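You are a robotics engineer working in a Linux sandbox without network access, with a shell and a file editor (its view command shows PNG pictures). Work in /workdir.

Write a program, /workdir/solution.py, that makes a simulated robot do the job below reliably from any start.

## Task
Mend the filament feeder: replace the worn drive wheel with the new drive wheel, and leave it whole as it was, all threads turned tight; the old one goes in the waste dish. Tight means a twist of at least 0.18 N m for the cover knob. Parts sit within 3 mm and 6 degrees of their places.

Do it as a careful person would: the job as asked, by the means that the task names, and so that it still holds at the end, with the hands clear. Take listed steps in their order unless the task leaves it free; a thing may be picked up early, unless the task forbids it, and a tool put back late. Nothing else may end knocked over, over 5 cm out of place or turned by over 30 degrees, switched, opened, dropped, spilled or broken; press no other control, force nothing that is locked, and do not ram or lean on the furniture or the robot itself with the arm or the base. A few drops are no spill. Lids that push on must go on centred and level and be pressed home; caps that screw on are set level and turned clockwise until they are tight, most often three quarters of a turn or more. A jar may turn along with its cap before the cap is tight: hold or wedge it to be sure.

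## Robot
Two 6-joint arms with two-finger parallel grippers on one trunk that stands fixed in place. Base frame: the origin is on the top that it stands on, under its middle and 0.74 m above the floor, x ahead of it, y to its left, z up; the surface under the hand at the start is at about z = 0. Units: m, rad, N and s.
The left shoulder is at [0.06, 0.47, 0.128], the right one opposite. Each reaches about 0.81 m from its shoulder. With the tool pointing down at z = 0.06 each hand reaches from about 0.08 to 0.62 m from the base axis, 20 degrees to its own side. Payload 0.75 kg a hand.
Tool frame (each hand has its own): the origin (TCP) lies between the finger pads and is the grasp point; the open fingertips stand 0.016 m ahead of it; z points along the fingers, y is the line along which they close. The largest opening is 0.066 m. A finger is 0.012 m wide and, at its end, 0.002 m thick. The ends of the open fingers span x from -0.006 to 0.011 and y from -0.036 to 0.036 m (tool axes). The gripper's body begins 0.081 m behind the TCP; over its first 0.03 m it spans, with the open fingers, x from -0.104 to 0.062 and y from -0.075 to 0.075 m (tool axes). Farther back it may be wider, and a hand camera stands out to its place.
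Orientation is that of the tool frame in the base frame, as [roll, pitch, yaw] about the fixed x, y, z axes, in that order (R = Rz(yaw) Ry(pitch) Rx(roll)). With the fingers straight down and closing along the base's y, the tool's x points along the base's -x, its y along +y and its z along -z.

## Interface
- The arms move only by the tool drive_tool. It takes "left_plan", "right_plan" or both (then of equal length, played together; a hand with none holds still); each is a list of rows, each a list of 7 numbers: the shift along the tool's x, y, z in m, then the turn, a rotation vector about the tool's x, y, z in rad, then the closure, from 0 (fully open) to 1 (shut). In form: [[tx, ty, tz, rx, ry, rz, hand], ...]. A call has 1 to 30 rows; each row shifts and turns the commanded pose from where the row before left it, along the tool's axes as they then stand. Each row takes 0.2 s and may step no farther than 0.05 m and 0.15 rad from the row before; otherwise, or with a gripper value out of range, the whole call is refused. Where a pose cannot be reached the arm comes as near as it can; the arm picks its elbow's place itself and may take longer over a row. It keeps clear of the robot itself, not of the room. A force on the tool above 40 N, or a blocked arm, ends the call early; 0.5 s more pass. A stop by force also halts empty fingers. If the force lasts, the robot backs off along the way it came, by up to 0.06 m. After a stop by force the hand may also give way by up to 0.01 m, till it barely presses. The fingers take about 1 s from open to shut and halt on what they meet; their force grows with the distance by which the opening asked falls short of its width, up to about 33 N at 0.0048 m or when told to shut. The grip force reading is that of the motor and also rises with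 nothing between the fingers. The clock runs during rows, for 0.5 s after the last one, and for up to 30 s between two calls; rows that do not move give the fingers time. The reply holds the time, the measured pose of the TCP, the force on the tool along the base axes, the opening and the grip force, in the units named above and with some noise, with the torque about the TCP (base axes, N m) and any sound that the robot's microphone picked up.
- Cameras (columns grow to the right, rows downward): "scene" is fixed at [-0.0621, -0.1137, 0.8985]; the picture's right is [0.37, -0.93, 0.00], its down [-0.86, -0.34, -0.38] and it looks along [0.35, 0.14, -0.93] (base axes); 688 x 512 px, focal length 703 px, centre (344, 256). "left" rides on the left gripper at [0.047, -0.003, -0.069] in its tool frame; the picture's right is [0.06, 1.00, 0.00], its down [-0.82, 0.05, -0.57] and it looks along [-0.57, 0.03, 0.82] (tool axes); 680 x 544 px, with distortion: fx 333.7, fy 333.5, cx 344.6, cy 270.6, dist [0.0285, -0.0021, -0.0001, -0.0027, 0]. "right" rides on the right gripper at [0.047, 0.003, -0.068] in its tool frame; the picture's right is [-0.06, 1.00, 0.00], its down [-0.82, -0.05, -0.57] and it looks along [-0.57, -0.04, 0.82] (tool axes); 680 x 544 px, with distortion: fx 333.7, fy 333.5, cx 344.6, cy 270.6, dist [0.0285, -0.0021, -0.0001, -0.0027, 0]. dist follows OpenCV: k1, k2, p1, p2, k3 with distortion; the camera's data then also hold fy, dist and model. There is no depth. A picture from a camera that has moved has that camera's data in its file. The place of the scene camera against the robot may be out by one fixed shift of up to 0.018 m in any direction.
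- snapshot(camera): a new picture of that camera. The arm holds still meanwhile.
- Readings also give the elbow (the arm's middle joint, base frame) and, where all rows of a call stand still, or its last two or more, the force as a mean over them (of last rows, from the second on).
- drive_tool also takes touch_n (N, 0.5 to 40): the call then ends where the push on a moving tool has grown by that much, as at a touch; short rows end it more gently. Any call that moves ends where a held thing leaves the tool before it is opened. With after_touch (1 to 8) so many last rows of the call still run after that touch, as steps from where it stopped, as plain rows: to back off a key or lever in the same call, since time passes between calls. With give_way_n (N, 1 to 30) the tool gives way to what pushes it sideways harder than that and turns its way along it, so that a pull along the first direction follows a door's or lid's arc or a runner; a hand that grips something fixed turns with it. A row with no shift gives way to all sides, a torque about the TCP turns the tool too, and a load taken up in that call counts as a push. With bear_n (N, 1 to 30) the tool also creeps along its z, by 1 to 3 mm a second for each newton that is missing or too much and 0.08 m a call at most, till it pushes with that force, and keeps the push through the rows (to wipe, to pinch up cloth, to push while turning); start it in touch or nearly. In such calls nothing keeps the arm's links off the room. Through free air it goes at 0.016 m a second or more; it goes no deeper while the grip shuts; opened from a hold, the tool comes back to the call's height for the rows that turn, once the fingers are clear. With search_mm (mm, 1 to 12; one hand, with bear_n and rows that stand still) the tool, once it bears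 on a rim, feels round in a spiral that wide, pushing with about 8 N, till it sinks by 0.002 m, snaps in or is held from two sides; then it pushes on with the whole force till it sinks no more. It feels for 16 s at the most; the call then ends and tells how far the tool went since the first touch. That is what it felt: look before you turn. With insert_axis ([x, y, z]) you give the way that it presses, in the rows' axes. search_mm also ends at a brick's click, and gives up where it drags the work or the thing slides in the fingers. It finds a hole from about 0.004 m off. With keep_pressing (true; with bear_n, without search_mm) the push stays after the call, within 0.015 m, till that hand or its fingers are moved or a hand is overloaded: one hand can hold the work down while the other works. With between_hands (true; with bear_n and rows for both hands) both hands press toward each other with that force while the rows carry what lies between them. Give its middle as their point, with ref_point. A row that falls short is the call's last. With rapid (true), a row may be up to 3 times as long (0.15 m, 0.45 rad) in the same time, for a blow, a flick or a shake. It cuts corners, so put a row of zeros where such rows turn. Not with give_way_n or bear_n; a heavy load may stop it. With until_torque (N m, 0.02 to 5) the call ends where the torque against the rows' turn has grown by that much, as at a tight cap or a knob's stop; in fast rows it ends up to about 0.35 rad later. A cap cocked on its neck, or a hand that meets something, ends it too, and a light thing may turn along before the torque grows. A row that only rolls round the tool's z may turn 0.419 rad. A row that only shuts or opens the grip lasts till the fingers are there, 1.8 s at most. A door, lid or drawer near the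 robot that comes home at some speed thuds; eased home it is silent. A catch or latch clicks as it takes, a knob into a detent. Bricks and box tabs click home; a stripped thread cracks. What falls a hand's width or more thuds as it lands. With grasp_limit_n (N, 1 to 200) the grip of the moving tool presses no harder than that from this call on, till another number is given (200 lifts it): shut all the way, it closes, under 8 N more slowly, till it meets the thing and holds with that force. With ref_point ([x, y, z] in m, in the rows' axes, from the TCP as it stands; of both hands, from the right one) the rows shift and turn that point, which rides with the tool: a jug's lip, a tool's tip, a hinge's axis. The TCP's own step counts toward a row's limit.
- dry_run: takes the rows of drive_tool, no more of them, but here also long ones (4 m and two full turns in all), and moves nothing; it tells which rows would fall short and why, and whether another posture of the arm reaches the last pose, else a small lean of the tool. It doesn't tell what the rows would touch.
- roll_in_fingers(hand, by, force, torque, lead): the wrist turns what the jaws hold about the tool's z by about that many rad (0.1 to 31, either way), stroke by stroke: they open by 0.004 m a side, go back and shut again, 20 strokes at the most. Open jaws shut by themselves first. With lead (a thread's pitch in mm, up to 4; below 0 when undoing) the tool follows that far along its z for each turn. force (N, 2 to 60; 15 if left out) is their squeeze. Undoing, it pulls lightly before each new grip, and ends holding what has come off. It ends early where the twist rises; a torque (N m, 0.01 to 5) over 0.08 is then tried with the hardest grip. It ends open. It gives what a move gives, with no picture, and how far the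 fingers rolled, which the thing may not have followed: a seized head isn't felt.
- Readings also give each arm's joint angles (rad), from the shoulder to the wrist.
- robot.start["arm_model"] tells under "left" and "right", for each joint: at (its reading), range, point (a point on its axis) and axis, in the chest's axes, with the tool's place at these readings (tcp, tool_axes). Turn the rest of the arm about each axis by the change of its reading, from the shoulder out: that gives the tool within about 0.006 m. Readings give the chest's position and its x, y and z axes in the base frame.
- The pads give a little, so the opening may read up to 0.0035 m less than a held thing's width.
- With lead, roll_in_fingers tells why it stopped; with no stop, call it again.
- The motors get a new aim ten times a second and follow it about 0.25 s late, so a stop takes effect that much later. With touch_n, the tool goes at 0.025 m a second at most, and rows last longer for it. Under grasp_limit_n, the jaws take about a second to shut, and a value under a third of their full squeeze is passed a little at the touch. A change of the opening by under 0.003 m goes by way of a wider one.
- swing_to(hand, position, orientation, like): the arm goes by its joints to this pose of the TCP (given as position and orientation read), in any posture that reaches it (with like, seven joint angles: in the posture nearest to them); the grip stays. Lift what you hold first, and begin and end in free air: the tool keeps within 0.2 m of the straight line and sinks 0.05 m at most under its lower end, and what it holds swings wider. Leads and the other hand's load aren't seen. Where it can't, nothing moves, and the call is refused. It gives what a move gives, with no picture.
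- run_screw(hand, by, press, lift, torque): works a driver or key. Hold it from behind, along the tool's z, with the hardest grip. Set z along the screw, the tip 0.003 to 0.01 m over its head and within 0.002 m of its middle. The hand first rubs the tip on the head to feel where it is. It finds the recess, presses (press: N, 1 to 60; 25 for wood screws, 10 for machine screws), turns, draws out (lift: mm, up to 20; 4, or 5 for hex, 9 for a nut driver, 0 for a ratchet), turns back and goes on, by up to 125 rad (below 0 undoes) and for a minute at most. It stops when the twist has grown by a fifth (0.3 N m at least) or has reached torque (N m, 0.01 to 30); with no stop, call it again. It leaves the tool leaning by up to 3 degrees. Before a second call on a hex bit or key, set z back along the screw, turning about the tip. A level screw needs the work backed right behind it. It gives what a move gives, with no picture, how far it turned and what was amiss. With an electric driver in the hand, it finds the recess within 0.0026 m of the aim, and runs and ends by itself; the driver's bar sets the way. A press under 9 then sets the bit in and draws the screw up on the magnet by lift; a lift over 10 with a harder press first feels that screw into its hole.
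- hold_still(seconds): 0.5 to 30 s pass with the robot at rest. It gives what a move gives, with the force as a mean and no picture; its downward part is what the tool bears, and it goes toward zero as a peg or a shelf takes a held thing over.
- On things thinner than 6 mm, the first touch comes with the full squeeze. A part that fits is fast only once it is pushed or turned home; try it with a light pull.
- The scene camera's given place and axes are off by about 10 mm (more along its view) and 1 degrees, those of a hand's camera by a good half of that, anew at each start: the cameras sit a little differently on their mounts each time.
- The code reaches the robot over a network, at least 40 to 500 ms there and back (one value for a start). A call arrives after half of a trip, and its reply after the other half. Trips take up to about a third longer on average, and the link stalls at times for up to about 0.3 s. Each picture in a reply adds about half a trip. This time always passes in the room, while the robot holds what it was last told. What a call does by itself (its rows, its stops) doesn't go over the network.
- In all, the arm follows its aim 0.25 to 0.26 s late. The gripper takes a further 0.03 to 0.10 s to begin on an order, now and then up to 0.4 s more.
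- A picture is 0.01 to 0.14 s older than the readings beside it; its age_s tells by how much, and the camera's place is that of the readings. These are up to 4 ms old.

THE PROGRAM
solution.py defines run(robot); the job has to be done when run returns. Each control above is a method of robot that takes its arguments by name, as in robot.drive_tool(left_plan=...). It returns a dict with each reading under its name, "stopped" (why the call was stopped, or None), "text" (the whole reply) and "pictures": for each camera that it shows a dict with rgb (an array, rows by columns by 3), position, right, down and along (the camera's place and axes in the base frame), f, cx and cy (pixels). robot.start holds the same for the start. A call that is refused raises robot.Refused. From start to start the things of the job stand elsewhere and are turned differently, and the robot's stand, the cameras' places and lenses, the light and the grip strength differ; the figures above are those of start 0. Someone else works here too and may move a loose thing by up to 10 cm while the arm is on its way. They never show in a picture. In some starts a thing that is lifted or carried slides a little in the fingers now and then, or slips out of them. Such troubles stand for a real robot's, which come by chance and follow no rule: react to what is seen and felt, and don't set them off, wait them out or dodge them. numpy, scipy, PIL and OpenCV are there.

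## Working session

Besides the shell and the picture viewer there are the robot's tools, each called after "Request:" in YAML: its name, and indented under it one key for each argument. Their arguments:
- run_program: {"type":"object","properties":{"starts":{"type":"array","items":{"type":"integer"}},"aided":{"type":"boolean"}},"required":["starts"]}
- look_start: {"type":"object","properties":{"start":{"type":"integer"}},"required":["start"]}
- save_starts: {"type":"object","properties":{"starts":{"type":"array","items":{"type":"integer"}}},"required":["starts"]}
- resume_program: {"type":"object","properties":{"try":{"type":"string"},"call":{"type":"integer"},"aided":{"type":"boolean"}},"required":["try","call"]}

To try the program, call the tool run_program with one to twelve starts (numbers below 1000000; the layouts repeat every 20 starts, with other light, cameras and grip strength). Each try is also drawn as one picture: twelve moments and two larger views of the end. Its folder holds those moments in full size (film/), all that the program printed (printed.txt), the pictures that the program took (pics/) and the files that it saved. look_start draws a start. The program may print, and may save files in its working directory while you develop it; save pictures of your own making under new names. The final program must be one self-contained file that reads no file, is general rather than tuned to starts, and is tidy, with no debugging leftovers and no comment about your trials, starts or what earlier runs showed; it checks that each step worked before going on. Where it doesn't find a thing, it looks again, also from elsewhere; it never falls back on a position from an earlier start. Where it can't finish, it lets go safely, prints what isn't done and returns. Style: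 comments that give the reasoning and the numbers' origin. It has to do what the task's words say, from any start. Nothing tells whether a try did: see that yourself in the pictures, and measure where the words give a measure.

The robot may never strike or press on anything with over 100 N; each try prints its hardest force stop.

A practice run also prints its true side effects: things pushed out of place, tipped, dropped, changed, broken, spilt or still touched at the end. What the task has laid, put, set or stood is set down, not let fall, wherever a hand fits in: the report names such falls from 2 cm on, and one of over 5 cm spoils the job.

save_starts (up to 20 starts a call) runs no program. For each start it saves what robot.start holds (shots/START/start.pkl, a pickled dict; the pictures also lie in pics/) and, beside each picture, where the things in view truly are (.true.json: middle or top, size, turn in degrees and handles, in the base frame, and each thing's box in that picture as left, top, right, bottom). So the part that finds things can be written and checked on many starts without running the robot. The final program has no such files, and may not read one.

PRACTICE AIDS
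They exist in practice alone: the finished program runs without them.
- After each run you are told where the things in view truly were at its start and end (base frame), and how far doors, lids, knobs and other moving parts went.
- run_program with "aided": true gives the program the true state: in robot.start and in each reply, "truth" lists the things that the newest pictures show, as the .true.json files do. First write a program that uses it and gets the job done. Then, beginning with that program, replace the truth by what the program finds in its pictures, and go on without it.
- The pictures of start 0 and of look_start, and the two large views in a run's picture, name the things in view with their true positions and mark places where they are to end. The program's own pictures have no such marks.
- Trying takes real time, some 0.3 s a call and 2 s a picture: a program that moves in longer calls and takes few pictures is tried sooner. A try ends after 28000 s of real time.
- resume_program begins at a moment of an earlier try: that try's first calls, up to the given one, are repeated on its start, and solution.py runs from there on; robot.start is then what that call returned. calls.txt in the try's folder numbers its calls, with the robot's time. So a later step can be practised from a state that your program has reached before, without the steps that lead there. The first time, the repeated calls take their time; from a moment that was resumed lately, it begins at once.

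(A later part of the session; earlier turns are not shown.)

```bash
cd /workdir && cat build.sh && wc -l src/* && cat src/d_job.py
```

```text
#!/bin/sh
# usage: build.sh [REPLAY tuple]
cat src/a_base.py src/b_arm.py src/c_things.py src/d_job.py > solution.py
echo "REPLAY=${1:-None}" >> solution.py
cat src/z_dev.py >> solution.py
python3 -m py_compile solution.py
  323 src/a_base.py
  253 src/b_arm.py
   94 src/c_things.py
  532 src/d_job.py
   63 src/z_dev.py
 1265 total


# ------------------------------------------------------------------ the job

TRAVEL = 0.15       # height of the TCP at which hand and load clear the feeder
REACH = 0.55        # level distance from the shoulder up to which a hand works well pointing down
THREAD = 0.006      # the knob runs off its thread this far above the cover
WRIST = 2.85        # the roll joint ends at 3.05 rad
ALL_ROUND = np.radians(np.arange(0, 360, 12))
FEEDER, TABLE, HAND, WASTE = "on the feeder", "on the table", "in the hand", "in the waste dish"


def hand_boxes(opening):
    """Boxes round the fingers, the camera and the gripper's body: low and high corners in the tool's frame."""
    half = opening / 2
    return np.array([((-0.007, -half - 0.004, 0.008), (0.011, half + 0.004, TIP)),
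                     ((-0.008, -half - 0.011, -0.012), (0.017, half + 0.011, 0.008)),
                     ((-0.016, -half - 0.026, -0.081), (0.030, half + 0.026, -0.012)),
                     ((0.025, -0.025, -0.13), (0.085, 0.025, -0.052)),
                     ((-0.115, -0.075, -0.3), (0.07, 0.075, -0.081))])


class Job:
    def __init__(self, robot):
        self.robot = robot
        self.arms = [Arm(robot, side) for side in ("left", "right")]
        self.arm = None         # the arm at work; the other one is parked
        self.held = None        # the part in its fingers
        self.in_hand = None     # that part's pose in the tool's frame
        self.scene_shift = np.zeros(3)
        self.rise = 0.0         # height of the knob's foot over the cover
        self.tight = False

        wheel = dict(seat=(0, 0, 60.3), free=77, holes=[(0, 0)], pinch=(0, 0, 4), width=16.8,
                     turns=[0], headings=[90, -90])
        self.worn = Part("worn wheel", wheel_shape(9.0), (18, 18, 15), [ANY], FEEDER, **wheel)
        self.new = Part("new wheel", wheel_shape(8.7), (18, 18, 15), [YELLOW, ANY], TABLE, **wheel)
        self.cover = Part("cover", cover_shape(), (80, 52, 8), [TEAL], FEEDER, seat=(0, 0, 78), free=99.5,
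                          holes=[STUD, PIN, (-PIN[0], PIN[1])], pinch=(0, -0.9, 1.5), width=51.6,
                          turns=[-4, 0, 4, 176, 180, 184], headings=[0, 180])
        self.knob = Part("knob", knob_shape(), (27, 27, 13), [YELLOW], FEEDER, seat=(*STUD, 86), free=99.5,
                         holes=[(0, 0)], pinch=(0, 0, 3.5), width=25.4,
                         turns=range(0, 36, 6), headings=range(0, 360, 12))
        self.parts = [self.worn, self.new, self.cover, self.knob]
        self.feeder = Thing("feeder", None, (108, 88, 100))
        self.waste = Thing("waste dish", dish_shape(22), (120, 100, 22), [RED])
        self.spares = Thing("spares dish", dish_shape(13), (120, 100, 13), [GREEN])
        self.pole = Thing("pole", pole_shape(), (120, 120, 500))
        self.pole.pose = np.eye(4)
        self.bare_feeder = feeder_shape()
        self.put(self.new, TABLE)

    def put(self, part, place):
        """Note where a part is now, and what the feeder then looks like."""
        part.place, self.held = place, part if place == HAND else None
        self.feeder.shape = list(self.bare_feeder)
        if FEEDER in (self.worn.place, self.new.place):
            self.feeder.shape += wheel_shape(8.85, 60.3)
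        if self.cover.place == FEEDER:
            self.feeder.shape += cover_shape(78)
        if self.knob.place == FEEDER:
            self.feeder.shape.append(cylinder(*STUD, (86, 105), 14.5, drawn=False))

    def lying(self, but=None):
        """The things known to stand on the table."""
        things = [self.pole, self.feeder, self.waste, self.spares]
        things += [part for part in self.parts if part.place in (TABLE, WASTE)]
        return [thing for thing in things if thing.pose is not None and thing is not but]

    # ---- keeping clear

    def clearance(self, poses, things, opening=OPENING):
        """The least distance between the hand, at any of these poses, and these things."""
        points = np.vstack([apply(thing.pose, piece.edges[::5, :3]) for thing in things for piece in thing.shape])
        low, high = hand_boxes(opening).transpose(1, 0, 2)[:, :, None]
        local = [apply(inv(T), points) for T in poses]
        return min(np.maximum(low - P, P - high).max(2).min() for P in local)

    def best_heading(self, headings, poses, things, opening=OPENING):
        """The heading at which the hand's poses(heading) have room, with the wrist near its middle."""
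        def merit(heading):
            wrist = max(abs(self.arm.wrist_at(T)) for T in poses(heading))
            return min(self.clearance(poses(heading), things, opening), 0.03) - 0.002 * wrist - (wrist > WRIST)

        return max(headings, key=merit)

    def travel(self, goal):
        """Rise to the travel height and go over to a pose's place, round the pole."""
        arm = self.arm
        if arm.pose[2, 3] < TRAVEL - 0.01:
            arm.move(shift(z=TRAVEL - arm.pose[2, 3]) @ arm.pose)
        route = [shift(z=max(0, TRAVEL - goal[2, 3])) @ goal]
        if self.clearance(arm.between(arm.pose, route[0]), [self.pole]) < 0.02:
            hub = (0.23, np.sign(arm.shoulder[1]) * 0.1, TRAVEL)
            headings = [np.clip(arm.wrist_at(T), -2.5, 2.5) + arm.bearing(hub) - arm.bearing(T[:3, 3])
                        for T in (arm.pose, goal)]
            route = [hanging(hub, arm.bearing(hub) - np.clip(wrist, -WRIST, WRIST)) for wrist in headings] + route
        for T in route:
            arm.move(T, 0.035)

    def hover(self, place):
        def at(heading):
            return [hanging((*place[:2], TRAVEL), heading)]

        self.travel(at(self.best_heading(ALL_ROUND, at, [self.pole]))[0])

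    def use(self, arm):
        """Let this arm work; the other waits at its own side, out of the way and out of the scene picture."""
        if self.arm not in (arm, None):
            side = np.sign(self.arm.shoulder[1])
            self.travel(hanging((0.3, side * 0.47, 0.16), -side * 0.8))
        self.arm = arm

    def nearest_arm(self, place):
        return min(self.arms, key=lambda arm: arm.span(place))

    # ---- looking

    def overview(self):
        """A scene picture, with the dishes' places brought up to date from it."""
        view = View(self.robot.snapshot(camera="scene")["pictures"]["scene"])
        view.pose = shift(*self.scene_shift) @ view.pose
        for dish in (self.waste, self.spares):
            dish.pose = next(filter(self.at_hand, dish.candidates(view, view.pose)), dish.pose)
        return view

    def at_hand(self, pose):
        return pose[0, 3] > -0.05 and abs(pose[1, 3]) < 0.45 and self.nearest_arm(pose[:3, 3]).span(pose[:3, 3]) < 0.7

    def survey(self):
        for arm in self.arms:
            self.use(arm)
            self.use(None)
            ok = arm.find_mount(arm.look())
            print("mount", ok, arm.gap(arm.stated_mount, arm.mount))
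        self.table = view = self.overview()
        for cover in filter(self.at_hand, self.cover.candidates(view, view.pose, 0.078)):
            for knob in self.knob.candidates(view, view.pose, 0.086):
                x, y = apply(inv(cover), knob[:3, 3])[:2]
                if abs(x) < 0.01 and 0.01 < abs(y) < 0.03:
                    self.feeder.pose = cover @ standing((0, 0, 0), np.pi * (y > 0))
        if self.feeder.pose is None:
            raise Trouble("the feeder was not found")
        self.new.pose = next(self.loose_candidates(self.new, view, view.pose), None)
        seen = self.feeder.pose[:3, 3]
        self.visit_feeder()
        self.scene_shift = self.feeder.pose[:3, 3] - seen
        for thing in (self.waste, self.spares, self.new, self.table):
            if thing.pose is not None:
                thing.pose = shift(*self.scene_shift) @ thing.pose
        print("scene shift", self.scene_shift)

    def loose_candidates(self, part, view, camera):
        """Places where a part may lie, leaving out what is known to be something else."""
        others = [other.pose[:3, 3] for other in self.parts if other is not part and other in self.lying()]
        view.block_out(apply(inv(camera) @ self.feeder.pose, corners_of(self.feeder.shape)))
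        for pose in filter(self.at_hand, part.candidates(view, camera)):
            if all(norm(pose[:2, 3] - other[:2]) > 0.02 for other in others):
                yield pose

    def look(self):
        """A hand picture with the fingers and their load masked; the load is measured on the way."""
        arm, part = self.arm, self.held
        view, tool = arm.look(), inv(arm.mount)
        if part:
            T, share = match(view, tool @ self.in_hand, part.shape, 0.004, [0], [0.005] * 3 + [0.1] * 3)
            print(f"  in hand {part.name} {share:.2f}", arm.gap(self.in_hand, arm.mount @ T) * [1e3, 1e3, 1e3, 57, 57, 57])
            if share > 0.6:
                self.in_hand = arm.mount @ T
            view.block_out(apply(tool @ self.in_hand, corners_of(part.shape)))
        for side in (-1, 1):
            view.block_out(apply(tool, finger_corners(arm.width, side)))
        return view

    def sight(self, part, view, span, turns=(0,)):
        """Measure a standing part that is within `span` of its last place; tell whether it is there."""
        camera = self.arm.camera
        T, share = match(view, inv(camera) @ part.pose, part.shape, span, turns, [0.02, 0.02, 0.006, 0.02, 0.02, 0.2])
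        print(f"  sight {part.name} {share:.2f}", self.arm.gap(part.pose, camera @ T) * [1e3, 1e3, 1e3, 57, 57, 57])
        if share > 0.62:
            part.pose = upright(camera @ T, part.size[2])
        return share > 0.62

    def sight_feeder(self, view, span, turns, level):
        """Measure the feeder. With `level`, it also tells by how much the arm's readings are out."""
        arm, feeder = self.arm, self.feeder
        guess = shift(z=-feeder.pose[2, 3]) @ feeder.pose
        spread = [0.02, 0.02, 0.02, 0.06, 0.06, 0.15] if level else [0.02, 0.02, 0.002, 0.003, 0.003, 0.1]
        T, share = match(view, inv(arm.camera) @ guess, feeder.shape, span, turns, spread)
        print(f"  feeder {level} {share:.2f}", arm.gap(feeder.pose, arm.camera @ T) * [1e3, 1e3, 1e3, 57, 57, 57])
        if share < 0.65:
            return False
        if level:
            arm.level_by(T)
        feeder.pose = upright(arm.camera @ T, 0.085)
        return True

    def check_feeder(self, level=False):
        view = self.look()
        level = level and self.held is not self.cover
        if not (self.sight_feeder(view, 0.004, [0], level)
                or self.sight_feeder(view, 0.025, np.radians(range(-12, 13, 4)), level)):
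            raise Trouble("the feeder is not where it was")
        return view

    def visit_feeder(self):
        self.use(self.nearest_arm(self.feeder.pose[:3, 3]))
        self.hover(self.feeder.pose[:3, 3])
        if not self.sight_feeder(self.look(), 0.055, np.radians(range(-8, 9, 4)), True):
            raise Trouble("the feeder is not where it was")

    def seek(self, part, arm):
        self.use(arm)
        self.hover(part.pose[:3, 3])
        view = self.look()
        for dish in (self.waste, self.spares):
            dish.pose = next(dish.candidates(view, arm.camera), dish.pose)
        for part.pose in [*self.loose_candidates(part, view, arm.camera)][:3] + [part.pose]:
            if self.sight(part, view, 0.008, part.turns):
                return
        raise Trouble(f"the {part.name} is not where it was")

    # ---- taking

    def seat_of(self, part, rise=0.0):
        return self.feeder.pose @ shift(*part.seat) @ shift(z=rise)

    def close_on(self, part, heading, measure):
        """Come down round a part, measuring it afresh at each height, and shut the fingers on it."""
        arm = self.arm

        def grasp(height):
            return hanging(apply(part.pose, part.grasp + [0, 0, height]), yaw_of(part.pose) + heading)

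        self.travel(grasp(0))
        arm.grip(min(OPENING, part.width + 0.013))
        for height in (0.04, 0.018, 0.006):
            arm.move(grasp(height))
            measure(height)
        arm.move(grasp(0))
        print("  grasp miss", arm.gap(grasp(0), arm.pose) * [1e3, 1e3, 1e3, 57, 57, 57])
        self.look()
        self.take_hold(part)

    def take_hold(self, part):
        arm = self.arm
        if abs(arm.grip(0) - part.width) > 0.003:
            raise Trouble(f"the fingers missed the {part.name}")
        print("  width", arm.width)
        self.in_hand = inv(arm.pose) @ part.pose
        self.in_hand[1, 3] -= apply(self.in_hand, part.grasp)[1]     # the fingers centre it
        self.put(part, HAND)

    def pull_off(self, part):
        arm = self.arm
        top = arm.pose
        for rise in (0.004, 0.010, part.free - part.seat[2] + 0.008):
            arm.move(shift(z=rise) @ top, 0.004)
            print("  pulled", arm.gap(top, arm.pose) * 1000, arm.width, arm.reply[arm.side + "_force"])
            self.check_feeder()

    def take_off(self, part, arm):
        def measure(height):
            self.check_feeder(level=height > 0.01)
            part.pose = self.seat_of(part)

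        self.use(arm)
        part.pose = self.seat_of(part)
        heading = self.heading_at_feeder(part)
        self.close_on(part, heading, measure)
        self.pull_off(part)
        part.arm_error = self.arm.error.copy()

    def heading_at_feeder(self, part):
        place, yaw = self.seat_of(part)[:3, 3] + part.grasp, yaw_of(self.feeder.pose)
        return self.best_heading(part.headings, lambda heading: [hanging(place, yaw + heading)], [self.pole])

    def pick_up(self, part, arm):
        def measure(height):
            if not self.sight(part, self.look(), 0.025 if height > 0.02 else 0.006):
                raise Trouble(f"the {part.name} is not where it was")

        self.seek(part, arm)
        headings = {self.cover: part.headings, self.knob: np.radians(range(18, 360, 36))}.get(part, ALL_ROUND)
        if part is self.cover:
            headings = [self.heading_at_feeder(part)]
        place, yaw = apply(part.pose, part.grasp), yaw_of(part.pose)
        heading = self.best_heading(headings, lambda heading: [hanging(place, yaw + heading)],
                                    self.lying(but=part), part.width + 0.013)
        self.close_on(part, heading, measure)

    # ---- putting

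    def holding(self, place, heading):
        """The tool's pose that has the held part upright with its foot at this place."""
        return standing(place, heading - heading_of(inv(self.in_hand))) @ inv(self.in_hand)

    def free_spot(self, part, arms):
        """Bare table that these arms reach, with room for the part and for the hand."""
        spots = np.array([(x, y, 0) for x in np.arange(0.1, 0.4, 0.01) for y in np.arange(-0.34, 0.35, 0.01)])
        radius = norm(part.size[:2]) / 2
        spans = np.array([norm(spots[:, :2] - arm.shoulder[:2], axis=1) for arm in arms])
        room = np.min([thing.gap_to(spots) - radius for thing in self.lying(but=part)]
                      + [norm(spots - tall.pose[:3, 3], axis=1) - 0.11 for tall in (self.feeder, self.pole)], axis=0)
        # The scene picture shows the table's edge, and whatever else may lie about.
        _, saturation, brightness = tints(self.table)
        bare = (saturation < 0.2) & (brightness > 0.5) & (self.table.clear > 0)
        rim = spots[:, None] + ring(0, 0, 0, radius + 0.02, 16)
        share = bare[self.table.index(self.table.pixel(apply(inv(self.table.pose), rim)))].mean(1)
        merit = (np.minimum(room, 0.035) + 0.1 * share - (spans.max(0) > REACH - 0.005)
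                 - 0.03 * np.abs(spans - 0.36).max(0) - 0.03 * norm(spots - self.feeder.pose[:3, 3], axis=1))
        print("  spot", spots[merit.argmax()], "room", room[merit.argmax()], "bare", share[merit.argmax()])
        return spots[merit.argmax()]

    def set_down(self, part, spot, place):
        arm = self.arm
        heading = self.best_heading(ALL_ROUND, lambda heading: [self.holding(spot, heading)],
                                    self.lying(), part.width + 0.013)
        self.travel(self.holding(spot, heading))
        arm.move(self.holding(spot + [0, 0, 0.04], heading))
        self.look()
        arm.move(self.holding(spot + [0, 0, 0.012], heading), 0.01)
        touched = arm.lower(0.03)
        print("  set down", touched, (arm.pose @ self.in_hand)[:3, 3])
        self.let_go(part, place)
        arm.move(shift(z=0.04) @ arm.pose)
        self.look()

    def let_go(self, part, place):
        arm = self.arm
        arm.ease()
        foot = arm.pose @ self.in_hand
        part.pose = standing((*foot[:2, 3], 0), yaw_of(foot))
        arm.grip(min(OPENING, part.width + 0.013))
        self.put(part, place)

    def put_aside(self, part, arms):
        self.overview()
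        self.set_down(part, self.free_spot(part, arms), TABLE)

    def discard(self, part):
        self.overview()
        self.hover(self.waste.pose[:3, 3])
        self.waste.pose = next(self.waste.candidates(self.look(), self.arm.camera), self.waste.pose)
        self.set_down(part, self.waste.pose[:3, 3] + [0, 0, 0.004], WASTE)

    def misplacement(self, part):
        """How far the held part's holes are from their pegs, and its foot above its seat."""
        T = inv(self.seat_of(part)) @ self.arm.pose @ self.in_hand
        print("  offset", T[:3, 3] * 1000, np.degrees(T[:2, 2]), np.degrees(yaw_of(T)).round(1))
        return norm((apply(T, part.holes) - part.holes)[:, :2], axis=1).max(), T[2, 3]

    def slip_on(self, part, heading, rest=0.0):
        """Bring the held part's holes over their pegs and lower it till it is `rest` above its seat."""
        arm, top = self.arm, part.free - part.seat[2]

        def over(gap):
            turned = 0 if part is self.cover else heading - heading_of(inv(self.in_hand))
            return self.seat_of(part, top + gap) @ standing((0, 0, 0), turned) @ inv(self.in_hand)

        def measure(level=False):
            self.check_feeder(level)
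            return self.misplacement(part)

        if part is self.cover:
            arm.error = part.arm_error.copy()
        self.travel(over(0.03))
        for _ in range(3):
            for gap in (0.03, 0.018, 0.01):
                arm.move(over(gap), 0.012)
                measure(level=gap > 0.015)
            for gap in (0.006, 0.005, 0.004, 0.004):
                arm.move(over(gap), least=LEAST_FINE_STEP)
                aside, height = measure()
                if aside < 0.001:       # the pegs' tapers guide it in from there
                    break
            arm.lower(height + 0.004)
            aside, height = measure()
            if height > top - 0.004:
                arm.bear(8, search_mm=4)
                aside, height = measure()
            if height < rest + 0.003 and aside < 0.002:
                return height
            arm.move(shift(z=top + 0.01 - height) @ arm.pose, 0.006)
        raise Trouble(f"the {part.name} would not go on")

    def fit(self, part):
        arm = self.arm
        self.slip_on(part, self.heading_at_feeder(part))
        arm.bear(10)
        self.check_feeder()
        self.misplacement(part)
        self.let_go(part, FEEDER)
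        arm.move(shift(z=0.025) @ arm.pose, 0.01)
        self.check_feeder()

    # ---- the knob

    def stroke_range(self):
        """The heading, against the feeder, from which half a turn anticlockwise has most room."""
        place, yaw = self.seat_of(self.knob)[:3, 3] + self.knob.grasp, yaw_of(self.feeder.pose)
        return self.best_heading(ALL_ROUND, lambda first: [hanging(place, yaw + first + angle)
                                                           for angle in np.linspace(0, np.pi, 9)], [self.pole])

    def measure_knob(self, level=False):
        """Measure the feeder, and how far the knob stands above the cover."""
        arm, knob = self.arm, self.knob
        view = self.check_feeder(level)
        guess = inv(arm.camera) @ self.seat_of(knob, self.rise)
        T, share = match(view, guess, knob.shape, 0.004, knob.turns, [0.001, 0.001, 0.01, 0.01, 0.01, 0.3])
        T = inv(self.seat_of(knob)) @ arm.camera @ T
        print(f"  knob {share:.2f}", T[:3, 3] * 1000, np.degrees(yaw_of(T)) % 36)
        if share < 0.6:
            raise Trouble("the knob is not on its stud")
        self.rise = T[2, 3]
        knob.pose = self.seat_of(knob, self.rise) @ standing((0, 0, 0), yaw_of(T))

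    def reach_knob(self, heading):
        arm, knob = self.arm, self.knob
        self.travel(hanging(self.seat_of(knob)[:3, 3], yaw_of(self.feeder.pose) + heading))
        arm.grip(knob.width + 0.013)
        for height in (0.03, 0.014, 0.005, 0):
            arm.move(hanging(self.seat_of(knob, self.rise + height)[:3, 3] + knob.grasp, yaw_of(self.feeder.pose) + heading))
            self.measure_knob(level=height > 0.01)

    def grip_knob(self):
        arm, knob = self.arm, self.knob
        goal = hanging(knob.pose[:3, 3] + knob.grasp, heading_of(arm.pose))
        arm.settle(goal, 0.001, 4)
        print("  centred", arm.gap(goal, arm.pose) * [1e3, 1e3, 1e3, 57, 57, 57])
        if abs(arm.grip(0) - knob.width) > 0.003:
            raise Trouble("the fingers missed the knob")

    def regrip_knob(self, back):
        """Open, turn the wrist back, and tell how far the knob has risen since the last look."""
        arm, before = self.arm, self.rise
        arm.grip(self.knob.width + 0.013)
        arm.roll(back)
        self.measure_knob()
        return self.rise - before

    def unscrew(self):
        arm, knob = self.arm, self.knob
        self.reach_knob(self.stroke_range())
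        rises = []
        while len(rises) < 2 or self.rise < 0.004 or sum(rises[-2:]) > 0.0004:
            if len(rises) > 24:
                raise Trouble("the knob does not come off its thread")
            self.grip_knob()
            arm.roll(-np.pi)
            rises.append(self.regrip_knob(np.pi))
        self.grip_knob()
        self.take_hold(knob)
        self.pull_off(knob)

    def start_knob(self):
        arm, knob = self.arm, self.knob
        self.rise = self.slip_on(knob, self.stroke_range() + np.pi, THREAD)
        arm.roll(np.pi, until_torque=0.15)
        self.let_go(knob, FEEDER)
        self.regrip_knob(-np.pi)
        self.screw()

    def screw(self):
        arm, knob = self.arm, self.knob
        for stroke in range(20):
            self.grip_knob()
            before = heading_of(arm.pose)
            free = arm.roll(np.pi, 0.4 if self.rise > 0.0009 else 0.11, until_torque=0.1)
            print("stroke", stroke, free, arm.reply[arm.side + "_torque"])
            self.regrip_knob(-((before - heading_of(arm.pose) + 0.5) % (2 * np.pi) - 0.5))
            if not free:
                break
        for torque in (0.25, 0.25, 0.35, 0.45, 0.6, 0.8):
            self.grip_knob()
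            q = arm.q[5]
            arm.bear(10)
            free = arm.roll(0.45, 0.025, until_torque=torque, bear_n=10)
            print("  final", torque, free, arm.q[5] - q, arm.reply[arm.side + "_torque"], arm.reply[arm.side + "_force"])
            arm.ease()
            self.regrip_knob(-0.05)
        self.tight = True

    # ---- the order of work

    def due(self):
        """The part to be dealt with next, or None when the job is done."""
        if self.new.place != FEEDER:
            order = [part for part in (self.knob, self.cover, self.worn) if part.place == FEEDER]
            return self.held or (order + [self.new if self.worn.place == WASTE else self.worn])[0]
        return self.cover if self.cover.place != FEEDER else None if self.tight else self.knob

    def carrier(self, start, goal):
        """The arm for a way: one that reaches both ends, else the one that reaches the first."""
        arms = [arm for arm in self.arms if max(arm.span(start), arm.span(goal)) < REACH]
        return min(arms, key=lambda arm: arm.span(goal)) if arms else self.nearest_arm(start)

    def advance(self, part):
        """Take a part one step farther."""
        goal = (self.waste if part is self.worn else self.feeder).pose[:3, 3]
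        going_on = part is self.new or self.new.place == FEEDER
        if part.place == TABLE:
            self.pick_up(part, self.carrier(part.pose[:3, 3], goal))
        elif part.place == FEEDER and part is self.knob:
            self.use(self.nearest_arm(goal))
            if going_on:
                self.reach_knob(self.stroke_range() + np.pi)
                self.screw()
            else:
                self.unscrew()
        elif part.place == FEEDER:
            self.take_off(part, self.carrier(self.feeder.pose[:3, 3], goal))
        elif self.arm.span(goal) > REACH and self.arm is not self.nearest_arm(goal):
            self.put_aside(part, self.arms)     # the other arm takes it on from there
        elif part is self.worn:
            self.discard(part)
        elif not going_on:
            self.put_aside(part, [self.arm])
        elif part is self.knob:
            self.start_knob()
        else:
            self.fit(part)

    def mend(self):
        self.survey()
        while part := self.due():
            self.advance(part)
        self.use(None)


def run(robot):
    Job(robot).mend()
```

```bash
cd /workdir && cat src/b_arm.py
```

```text
# ------------------------------------------------------------------ the hands

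OPENING = 0.066             # widest opening
TIP = 0.016                 # the fingertips stand this far ahead of the TCP
JOINTS = [0, 1, 3, 4, 5, 6]  # the third of the seven joint readings is a dummy
# By how much (rad) each joint trails its command through friction; measured with small steps.
DEAD_BAND = np.array([0.0025, 0.019, 0.006, 0.002, 0.003, 0.0025])
# Steps (rad) below which a joint is left alone. The wrist's joints move in jerks of 0.006 rad,
# over a millimetre at the fingertips, so fine work lets the hand lean rather than use them.
LEAST_STEP = np.array([0.0005, 0.003, 0.001, 0.006, 0.006, 0.006])
LEAST_FINE_STEP = np.array([0.0005, 0.003, 0.001, 0.025, 0.025, 0.008])


def finger_edges():
    """Outline of the open fingers' ends in the tool's frame, measured in hand pictures."""
    edges = []
    for side in (-1, 1):
        near, far = np.array([0.00855, side * 0.033, TIP]), np.array([-0.0016, side * 0.033, TIP])
        back = near + [0, side * 0.00125, 0]
        outer, inner = np.array([0.244, side * 0.2885, -1]), np.array([-0.177, 0, -1])
        for a, b, step in ((back + 0.013 * outer, back + 0.002 * outer, 0.0007),
                           (0.85 * near + 0.15 * far, 0.15 * near + 0.85 * far, 0.0006),
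                           (far + 0.003 * inner, far + 0.022 * inner, 0.0012)):
            edges.append(line(a, b, step) if side < 0 else line(b, a, step))
    return np.vstack(edges)


def finger_corners(width, side):
    """The corners of a wedge that holds one finger, in the tool's frame."""
    return np.array([(x, side * (width / 2 + y), TIP - back)
                     for back, xs, thick in ((0, (-0.0018, 0.0087), 0.0015), (0.07, (-0.015, 0.027), 0.024))
                     for x in xs for y in (0, thick)])


class Arm:
    """One arm. Its poses are true ones: the readings, corrected by what the camera has shown."""

    def __init__(self, robot, side):
        self.robot, self.side = robot, side
        model = robot.start["arm_model"][side]
        chest = np.array(robot.start["chest position"])
        self.home = np.array(model["at"])[JOINTS]
        self.pivots = np.array(model["point"])[JOINTS] + chest
        self.axes = np.array(model["axis"])[JOINTS]
        self.axes /= norm(self.axes, axis=1)[:, None]
        self.home_tool = frame(Rotation.from_matrix(np.array(model["tool_axes"]).T).as_matrix(),
                               model["tcp"] + chest)
        self.shoulder = self.pivots[1]
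        self.sense = np.sign(self.axes[0, 2])   # the two arms count their upright joints opposite ways
        self.slack = np.zeros(6)      # command minus reading, joint by joint
        self.error = np.zeros(6)      # true minus read pose, in axes that swing with the arm
        self.closure = 0.0
        self.note(robot.start)
        self.stated_mount = inv(self.reading) @ View(robot.start["pictures"][side]).pose
        self.mount = self.stated_mount

    # ---- kinematics

    def forward(self, q):
        """Tool pose and Jacobian at these joint angles."""
        T, axes, pivots = np.eye(4), [], []
        for axis, pivot, angle in zip(self.axes, self.pivots, q - self.home):
            axes.append(T[:3, :3] @ axis)
            pivots.append(apply(T, pivot))
            R = turn(axis * angle)
            T = T @ frame(R, pivot - R @ pivot)
        T = T @ self.home_tool
        return T, np.c_[np.cross(axes, T[:3, 3] - np.array(pivots)), axes].T

    @staticmethod
    def gap(T, goal):
        return np.r_[goal[:3, 3] - T[:3, 3], rotvec(goal[:3, :3] @ T[:3, :3].T)]

    def inverse(self, goal, q):
        for _ in range(30):
            T, J = self.forward(q)
            gap = self.gap(T, goal)
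            if norm(gap) < 1e-6:
                return q
            step = np.linalg.solve(J.T @ J + 1e-6 * np.eye(6), J.T @ gap)
            q = q + step * min(1, 0.3 / norm(step))
        raise Trouble(f"a place is beyond the {self.side} arm's reach")

    def bearing(self, point):
        return np.arctan2(point[1] - self.shoulder[1], point[0] - self.shoulder[0])

    def wrist_at(self, T):
        """About where the wrist's roll joint stands at this pose."""
        return wrap(self.bearing(T[:3, 3]) - heading_of(T))

    def span(self, point):
        return norm(np.asarray(point)[:2] - self.shoulder[:2])

    def corrected(self, T, sign):
        swing = yaw_turn(self.bearing(T[:3, 3]))
        return frame(turn(sign * swing @ self.error[3:]) @ T[:3, :3], T[:3, 3] + sign * swing @ self.error[:3])

    @property
    def pose(self):
        return self.corrected(self.reading, 1)

    def level_by(self, T):
        """Learn the readings' error in height and lean from a thing that stands on the table.

        T is the pose of the thing's foot in the camera's frame. Returns its pose in the base frame.
        """
        up = (self.reading @ self.mount @ T)[:3, 2]
        self.error[3:] = np.cross(up, [0, 0, 1]) @ yaw_turn(self.bearing(self.reading[:3, 3]))
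        self.error[2] -= (self.camera @ T)[2, 3]
        return self.camera @ T

    # ---- talking to the robot

    def note(self, reply):
        self.reply = reply
        R = Rotation.from_euler("xyz", reply[self.side + "_orientation"]).as_matrix()
        self.reading = frame(R, reply[self.side + "_position"])
        self.q = self.inverse(self.reading, np.array(reply[self.side + "_joint angles"])[JOINTS])
        self.width = reply[self.side + "_gripper_width"]

    def drive(self, rows, **options):
        self.note(self.robot.drive_tool(**{self.side + "_plan": rows}, **options))
        return not self.reply["stopped"]

    def send(self, commands):
        """Command these joint angles in turn; rows are steps from the last commanded pose."""
        last, rows = self.forward(self.q + self.slack)[0], []
        for command in commands:
            T = self.forward(command)[0]
            step = inv(last) @ T
            x = np.r_[step[:3, 3], rotvec(step[:3, :3])]
            n = int(max(norm(x[:3]) / 0.045, norm(x[3:]) / 0.14)) + 1
            rows += [[*map(float, x / n), self.closure]] * n
            last = T
        rows.append([0.0] * 6 + [self.closure])
        for first in range(0, len(rows), 30):
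            if not self.drive(rows[first:first + 30]):
                self.slack = np.zeros(6)
                raise Trouble(f"the {self.side} arm stopped: {self.reply['stopped']}")
        self.slack = commands[-1] - self.q

    def between(self, start, goal, step=0.025):
        """Poses on the straight way. The wrist has no half turn to spare, so it may go the long way round."""
        yaw = np.diff([self.bearing(T[:3, 3]) - self.wrist_at(T) for T in (start, goal)])[0]
        way, lean = goal[:3, 3] - start[:3, 3], rotvec(yaw_turn(-yaw) @ goal[:3, :3] @ start[:3, :3].T)
        n = int(max(norm(way) / step, (abs(yaw) + norm(lean)) / 0.12)) + 1
        return [frame(yaw_turn(share * yaw) @ turn(share * lean) @ start[:3, :3], start[:3, 3] + share * way)
                for share in np.arange(1, n + 1) / n]

    def move(self, goal, step=0.025, least=LEAST_STEP, touching=False):
        """Go straight to a true pose, each joint being led by its dead band."""
        poses = self.between(self.reading, self.corrected(goal, -1), step)
        before, q, commands = self.q, self.q, []
        for T in poses:
            change = self.inverse(T, q) - q
            if len(poses) == 1:
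                change = self.clean_step(change, least)
            lead = np.sign(change) * (np.abs(change) * len(poses) > 0.0005)
            q = q + change
            commands.append(q + lead * DEAD_BAND)
        self.send(commands)
        # In free air a joint trails by its dead band at the most, and by just that if it slid.
        # Counting so makes the next command reach farther for a joint that fell short.
        if not touching:
            slid = lead * (self.q - before) > 0.004
            self.slack = np.where(slid, lead * DEAD_BAND, self.slack.clip(-DEAD_BAND, DEAD_BAND))

    def clean_step(self, change, least):
        """Let the other joints make up for steps too small to take, favouring the fingertips' sideways place."""
        T, J = self.forward(self.q)
        J[:3] += np.cross(J[3:].T, TIP * T[:3, 2]).T
        weighted = J / np.array([0.3, 0.3, 1, 10, 10, 10])[:, None]
        wanted, free = weighted @ change, np.ones(6, bool)
        while np.any(small := free & (np.abs(change) < least)):
            free[3 + np.flatnonzero(small[3:]) if small[3:].any() else small] = False    # the wrist's first
            change = np.zeros(6)
            if free.any():
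                change[free] = np.linalg.lstsq(weighted[:, free], wanted, rcond=None)[0]
        return change

    def lower(self, depth, step=0.003):
        """Go straight down by up to `depth`, and tell whether something stopped the tool."""
        top, down, sunk = self.pose, 0.0, 0.0
        while sunk < depth:
            down, before = max(down, sunk) + step, sunk
            self.move(shift(z=-down) @ top, least=LEAST_FINE_STEP, touching=True)
            sunk = top[2, 3] - self.pose[2, 3]
            if sunk - before < step / 3 and down - sunk > 0.005:
                return True
        return False

    def bear(self, force, **options):
        """Press along the fingers with this force."""
        self.drive([[0.0] * 6 + [self.closure]] * 6, bear_n=force, **options)
        self.slack = np.zeros(6)

    def ease(self):
        """Stop pushing: command the joints to where they are."""
        self.send([self.q])

    def settle(self, goal, within=0.0005, tries=8):
        """Move, and correct by the readings till the tool stands within `within` of the goal."""
        for _ in range(tries):
            gap = self.gap(self.pose, goal)
            if norm(gap[:2]) < within and abs(gap[2]) < 2 * within and norm(gap[3:]) < 18 * within:
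                return True
            self.move(goal)
        return False

    def grip(self, opening, force=200):
        """Set the fingers to this opening; 0 shuts them on whatever they meet."""
        self.closure = float(np.clip(1 - opening / OPENING, 0, 1))
        command = self.q + self.slack
        self.drive([[0.0] * 6 + [self.closure]] * 2, grasp_limit_n=force)
        self.slack = command - self.q
        return self.width

    def roll(self, angle, pace=0.4, **options):
        """Turn the wrist alone; a positive angle is clockwise seen from above."""
        n = int(abs(angle) / pace) + 1
        command = self.q + self.slack
        rows = [[0.0] * 5 + [float(angle / n), self.closure]] * n + [[0.0] * 6 + [self.closure]]
        done = self.drive(rows, **options)
        self.slack = (command - self.q) * done
        self.slack[5] = 0
        return done

    def look(self):
        return View(self.robot.snapshot(camera=self.side)["pictures"][self.side])

    @property
    def camera(self):
        return self.pose @ self.mount

    def find_mount(self, view):
        """The camera sits some millimetres off its stated place: measure it on the open fingers."""
        edges = finger_edges()
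        shade = np.log(view.img.mean(2) + 8)
        T = inv(self.stated_mount)
        across = edge_pixels(view, T, edges)[2]
        side, depth = np.arange(-0.018, 0.0181, 0.001), np.arange(-0.022, 0.0221, 0.002)
        offsets = np.stack(np.meshgrid(side, side, depth), -1).reshape(-1, 3)
        best = []
        for chunk in np.array_split(offsets, 4):
            at = view.pixel(apply(T, edges[:, :3])[None] + chunk[:, None])
            best.append(np.clip(sample(shade, at + 4 * across) - sample(shade, at - 4 * across), -0.6, 0.6).mean(1))
        T = frame(None, offsets[np.concatenate(best).argmax()]) @ T
        T, share = fit_edges(view, T, lambda T: edges, (6, 4, 2), [0.02] * 3 + [0.003] * 3)
        if share > 0.85:
            self.mount = inv(T)
        return share > 0.85
```

```bash
cd /workdir && cat src/c_things.py && cat src/z_dev.py
```

```text
# ------------------------------------------------------------------ the things

# All sizes are in millimetres and were measured in hand-camera pictures. A thing's frame lies at
# its foot; the feeder's lies under the shaft, with x along the filament's way.
PIN, STUD = (33.5, 10.5), (0, -20.4)


def peg(x, y, zs, radius, tip):
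    """A pin whose last two millimetres taper to the radius `tip`."""
    top = ring(x, y, zs[1], tip, 14)
    return [Solid(ring(x, y, zs[0], radius), ring(x, y, zs[1] - 2, radius), top), Mark(top)]


def feeder_shape():
    shape = [Mark([(-53.8, -44.1, 12.9), (53.8, -44.1, 12.9), (53.8, 44.1, 12.9), (-53.8, 44.1, 12.9)], vague=0.7),
             Solid(*[ring(x, y, z, 4, 16) for x in (-36, 36) for y in (-22.8, 24.6) for z in (51.7, 59.6)], vague=0.2),
             cylinder(0, 18.8, (62.7, 70.35), 7.2), Mark(ring(0, 18.8, 70.35, 3.05)),   # the idler
             cylinder(*STUD, (59.6, 78), 4.7), *peg(*STUD, (78, 99.5), 2.87, 2.05),
             *peg(0, 0, (59.6, 77), 2.45, 1.6)]                                         # the shaft
    for end in (-1, 1):     # guide block, pin, brass fitting, blue collar and the plate's screw
        shape += [block((end * 28.4, end * 38.9), (1.2, 19.6), (59.6, 78), vague=0.15),
                  *peg(end * PIN[0], PIN[1], (78, 88.2), 2.5, 1.5),
                  Solid(*[ring(66.8, 10.4, end * x, 4.47, 6)[:, ::-1] for x in (38.9, 48.6)]),
                  Solid(*[ring(66.8, 10.4, end * x, 3.65)[:, ::-1] for x in (48.6, 51)]),
                  Mark(ring(end * 42, 0, 12.9, 4.15), vague=0.3)]
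    return shape


def wheel_shape(radius, z=0.0):
    """A wheel's teeth are too fine to follow: it passes for a cylinder of their mean radius."""
    return [cylinder(0, 0, (z, z + 14.8), radius, vague=0.25), Mark(ring(0, 0, z + 14.8, 2.7))]


def cover_shape(z=0.0):
    holes = ((0, 0, 6.5), (*PIN, 3.1), (-PIN[0], PIN[1], 3.1), (*STUD, 3.4))
    return [block((-40, 40), (-26.9, 25.1), (z, z + 8))] + [Mark(ring(x, y, z + 8, r)) for x, y, r in holes]


def knob_shape():
    angles = np.radians(36 * np.arange(10)[:, None] + [-11.2, -7.7, 7.7, 11.2]).ravel()
    lobes = np.tile([12.0, 13.53, 13.53, 12.0], 10)[:, None] * np.c_[np.cos(angles), np.sin(angles)]
    foot, skirt, top = (np.c_[lobes, np.full(40, z)] for z in (0, 0.3, 13.3))
    return [Mark(foot), Mark(top), Solid(skirt, top, drawn=False), Mark(ring(0, 0, 13.3, 3.3))]


def dish_shape(height):
    return [Mark([(x, y, height) for x, y in ((-60, -50), (60, -50), (60, 50), (-60, 50))])]


def pole_shape():
    return [Mark(ring(0, 0, z, 60 if z < 50 else 24, 12)) for z in range(0, 500, 25)]


class Thing:
    """Something on the table. `pose` is that of its foot, as last seen."""

    def __init__(self, name, shape, size, hues=()):
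        self.name, self.shape, self.size, self.hues = name, shape, np.array(size) / 1000, hues
        self.pose = None

    def candidates(self, view, camera, z=0.0):
        """Poses of the patches that have its colour and size, the nearest to its last place first."""
        for hue in self.hues:
            found = []
            for pose, *sides in patches(view, camera, hue, z + 0.6 * self.size[2]):
                excess, allowed = sides - self.size[:2], 0.0035 + 0.06 * self.size[1]
                # Seen aslant, a thing's height adds to its length.
                if np.all(excess > -allowed) and np.all(excess < allowed + np.array([self.size[2], 0])):
                    found.append(pose)
            last = np.zeros(2) if self.pose is None else self.pose[:2, 3]
            yield from sorted(found, key=lambda pose: norm(pose[:2, 3] - last))

    def gap_to(self, points):
        """How far these points lie outside its outline, seen from above."""
        return norm(np.maximum(np.abs(apply(inv(self.pose), points)[..., :2]) - self.size[:2] / 2, 0), axis=-1)


class Part(Thing):
    """A part of the feeder.

    seat: its foot in the feeder's frame; free: the height from which it is clear of its pegs;
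    holes: where those go through it; pinch: where the fingertips take it; width: the opening
    read when it is held; turns: the turns at which it looks different;
    headings: those of the hand, against the feeder, at which the fingers have room there.
    """

    def __init__(self, name, shape, size, hues, place, *, seat, free, holes, pinch, width, turns, headings):
        super().__init__(name, shape, size, hues)
        self.place, self.seat, self.free = place, np.array(seat) / 1000, free / 1000
        self.holes = np.array([(*hole, 0) for hole in holes]) / 1000
        self.grasp, self.width = np.array(pinch) / 1000 + [0, 0, TIP], width / 1000
        self.turns, self.headings = np.radians(turns), np.radians(headings)


import pickle as _pk, os as _os, time as _time, copy as _copy
_run=run
def _pack(out):
    o=dict(out)
    if o.get('pictures'): o['pictures']={k:dict(p,rgb=cv2.imencode('.png',p['rgb'])[1]) for k,p in o['pictures'].items()}
    return o
def _unpack(out):
    o=dict(out)
    if o.get('pictures'): o['pictures']={k:dict(p,rgb=cv2.imdecode(p['rgb'],1)) for k,p in o['pictures'].items()}
    return o
_THINGS=('worn','new','cover','knob','feeder','waste','spares')
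def _state(j):
    plain=lambda o,skip=():{k:_copy.deepcopy(v) for k,v in vars(o).items() if k not in skip and isinstance(v,(np.ndarray,float,int,str,bool,np.generic,type(None)))}
    return dict(arms=[plain(a) for a in j.arms],things={n:{k:v for k,v in plain(getattr(j,n)).items() if k in('pose','place','arm_error','tilted')} for n in _THINGS},
                job=plain(j,('arm','held')),arm=j.arms.index(j.arm) if j.arm else None,table=dict(plain(j.table),img=j.table.img.astype(np.uint8)))
def _restore(j,st):
    for a,d in zip(j.arms,st['arms']): vars(a).update(d)
    for n,d in st['things'].items(): vars(getattr(j,n)).update(d)
    vars(j).update(st['job']);j.arm=None if st['arm'] is None else j.arms[st['arm']]
    j.table=View.__new__(View);vars(j.table).update(st['table']);j.table.img=j.table.img.astype(np.float32)
    p=([p for p in j.parts if p.place==HAND]+[j.new])[0];j.put(p,p.place)
class _Spy:
    def __init__(s,r):
        s.r=r;s.Refused=r.Refused;s.n=0;s.start=r.start
        if REPLAY:
            s.start=_unpack(_pk.load(open('/workdir/runs/%s/states.pkl'%REPLAY[0],'rb'))['start']);s.n=_N[0]=REPLAY[1]
        _LOG.append(('start',_pack(s.start)));_STATES['start']=_LOG[0][1]
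    def __getattr__(s,k):
        def f(**kw):
            s.n+=1;_N[0]=s.n
            out=getattr(s.r,k)(**kw);_LOG.append(('call',s.n,k,kw,_pack(out)))
            for ln in out.get('text','').split('\n'):
                if ln and not ln.startswith(('left_','right_','time_s','chest','left joints','right joints')) and k!='snapshot': print('   >',ln[:300])
            return out
        return f
_LOG=[];_N=[0];_STATES={}
_look=Arm.look
def _l(self):
    v=_look(self)
    _LOG.append(('look',_N[0],self.side,dict(pose=self.pose,mount=self.mount,reading=self.reading,width=self.width)))
    return v
Arm.look=_l
_advance=Job.advance
def _a(self,part):
    _STATES[_N[0]]=_state(self);print("STEP",part.name,part.place)
    return _advance(self,part)
Job.advance=_a
_survey=Job.survey
def _s(self):
    if not REPLAY: return _survey(self)
    _restore(self,_pk.load(open('/workdir/runs/%s/states.pkl'%REPLAY[0],'rb'))[REPLAY[1]])
    for a in self.arms:
        if a.side+'_position' in self.robot.r.start: a.note(self.robot.r.start)
    if 'TEST' in globals(): TEST(self);raise SystemExit
Job.survey=_s
_print=print
def print(*a,**k): _print('[%d]'%_N[0],*a,**k)
def run(robot):
    np.set_printoptions(precision=2, suppress=True, linewidth=160)
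    try: _run(_Spy(robot))
    finally: _pk.dump(_LOG,open('log.pkl','wb'));_pk.dump(_STATES,open('states.pkl','wb'))
```

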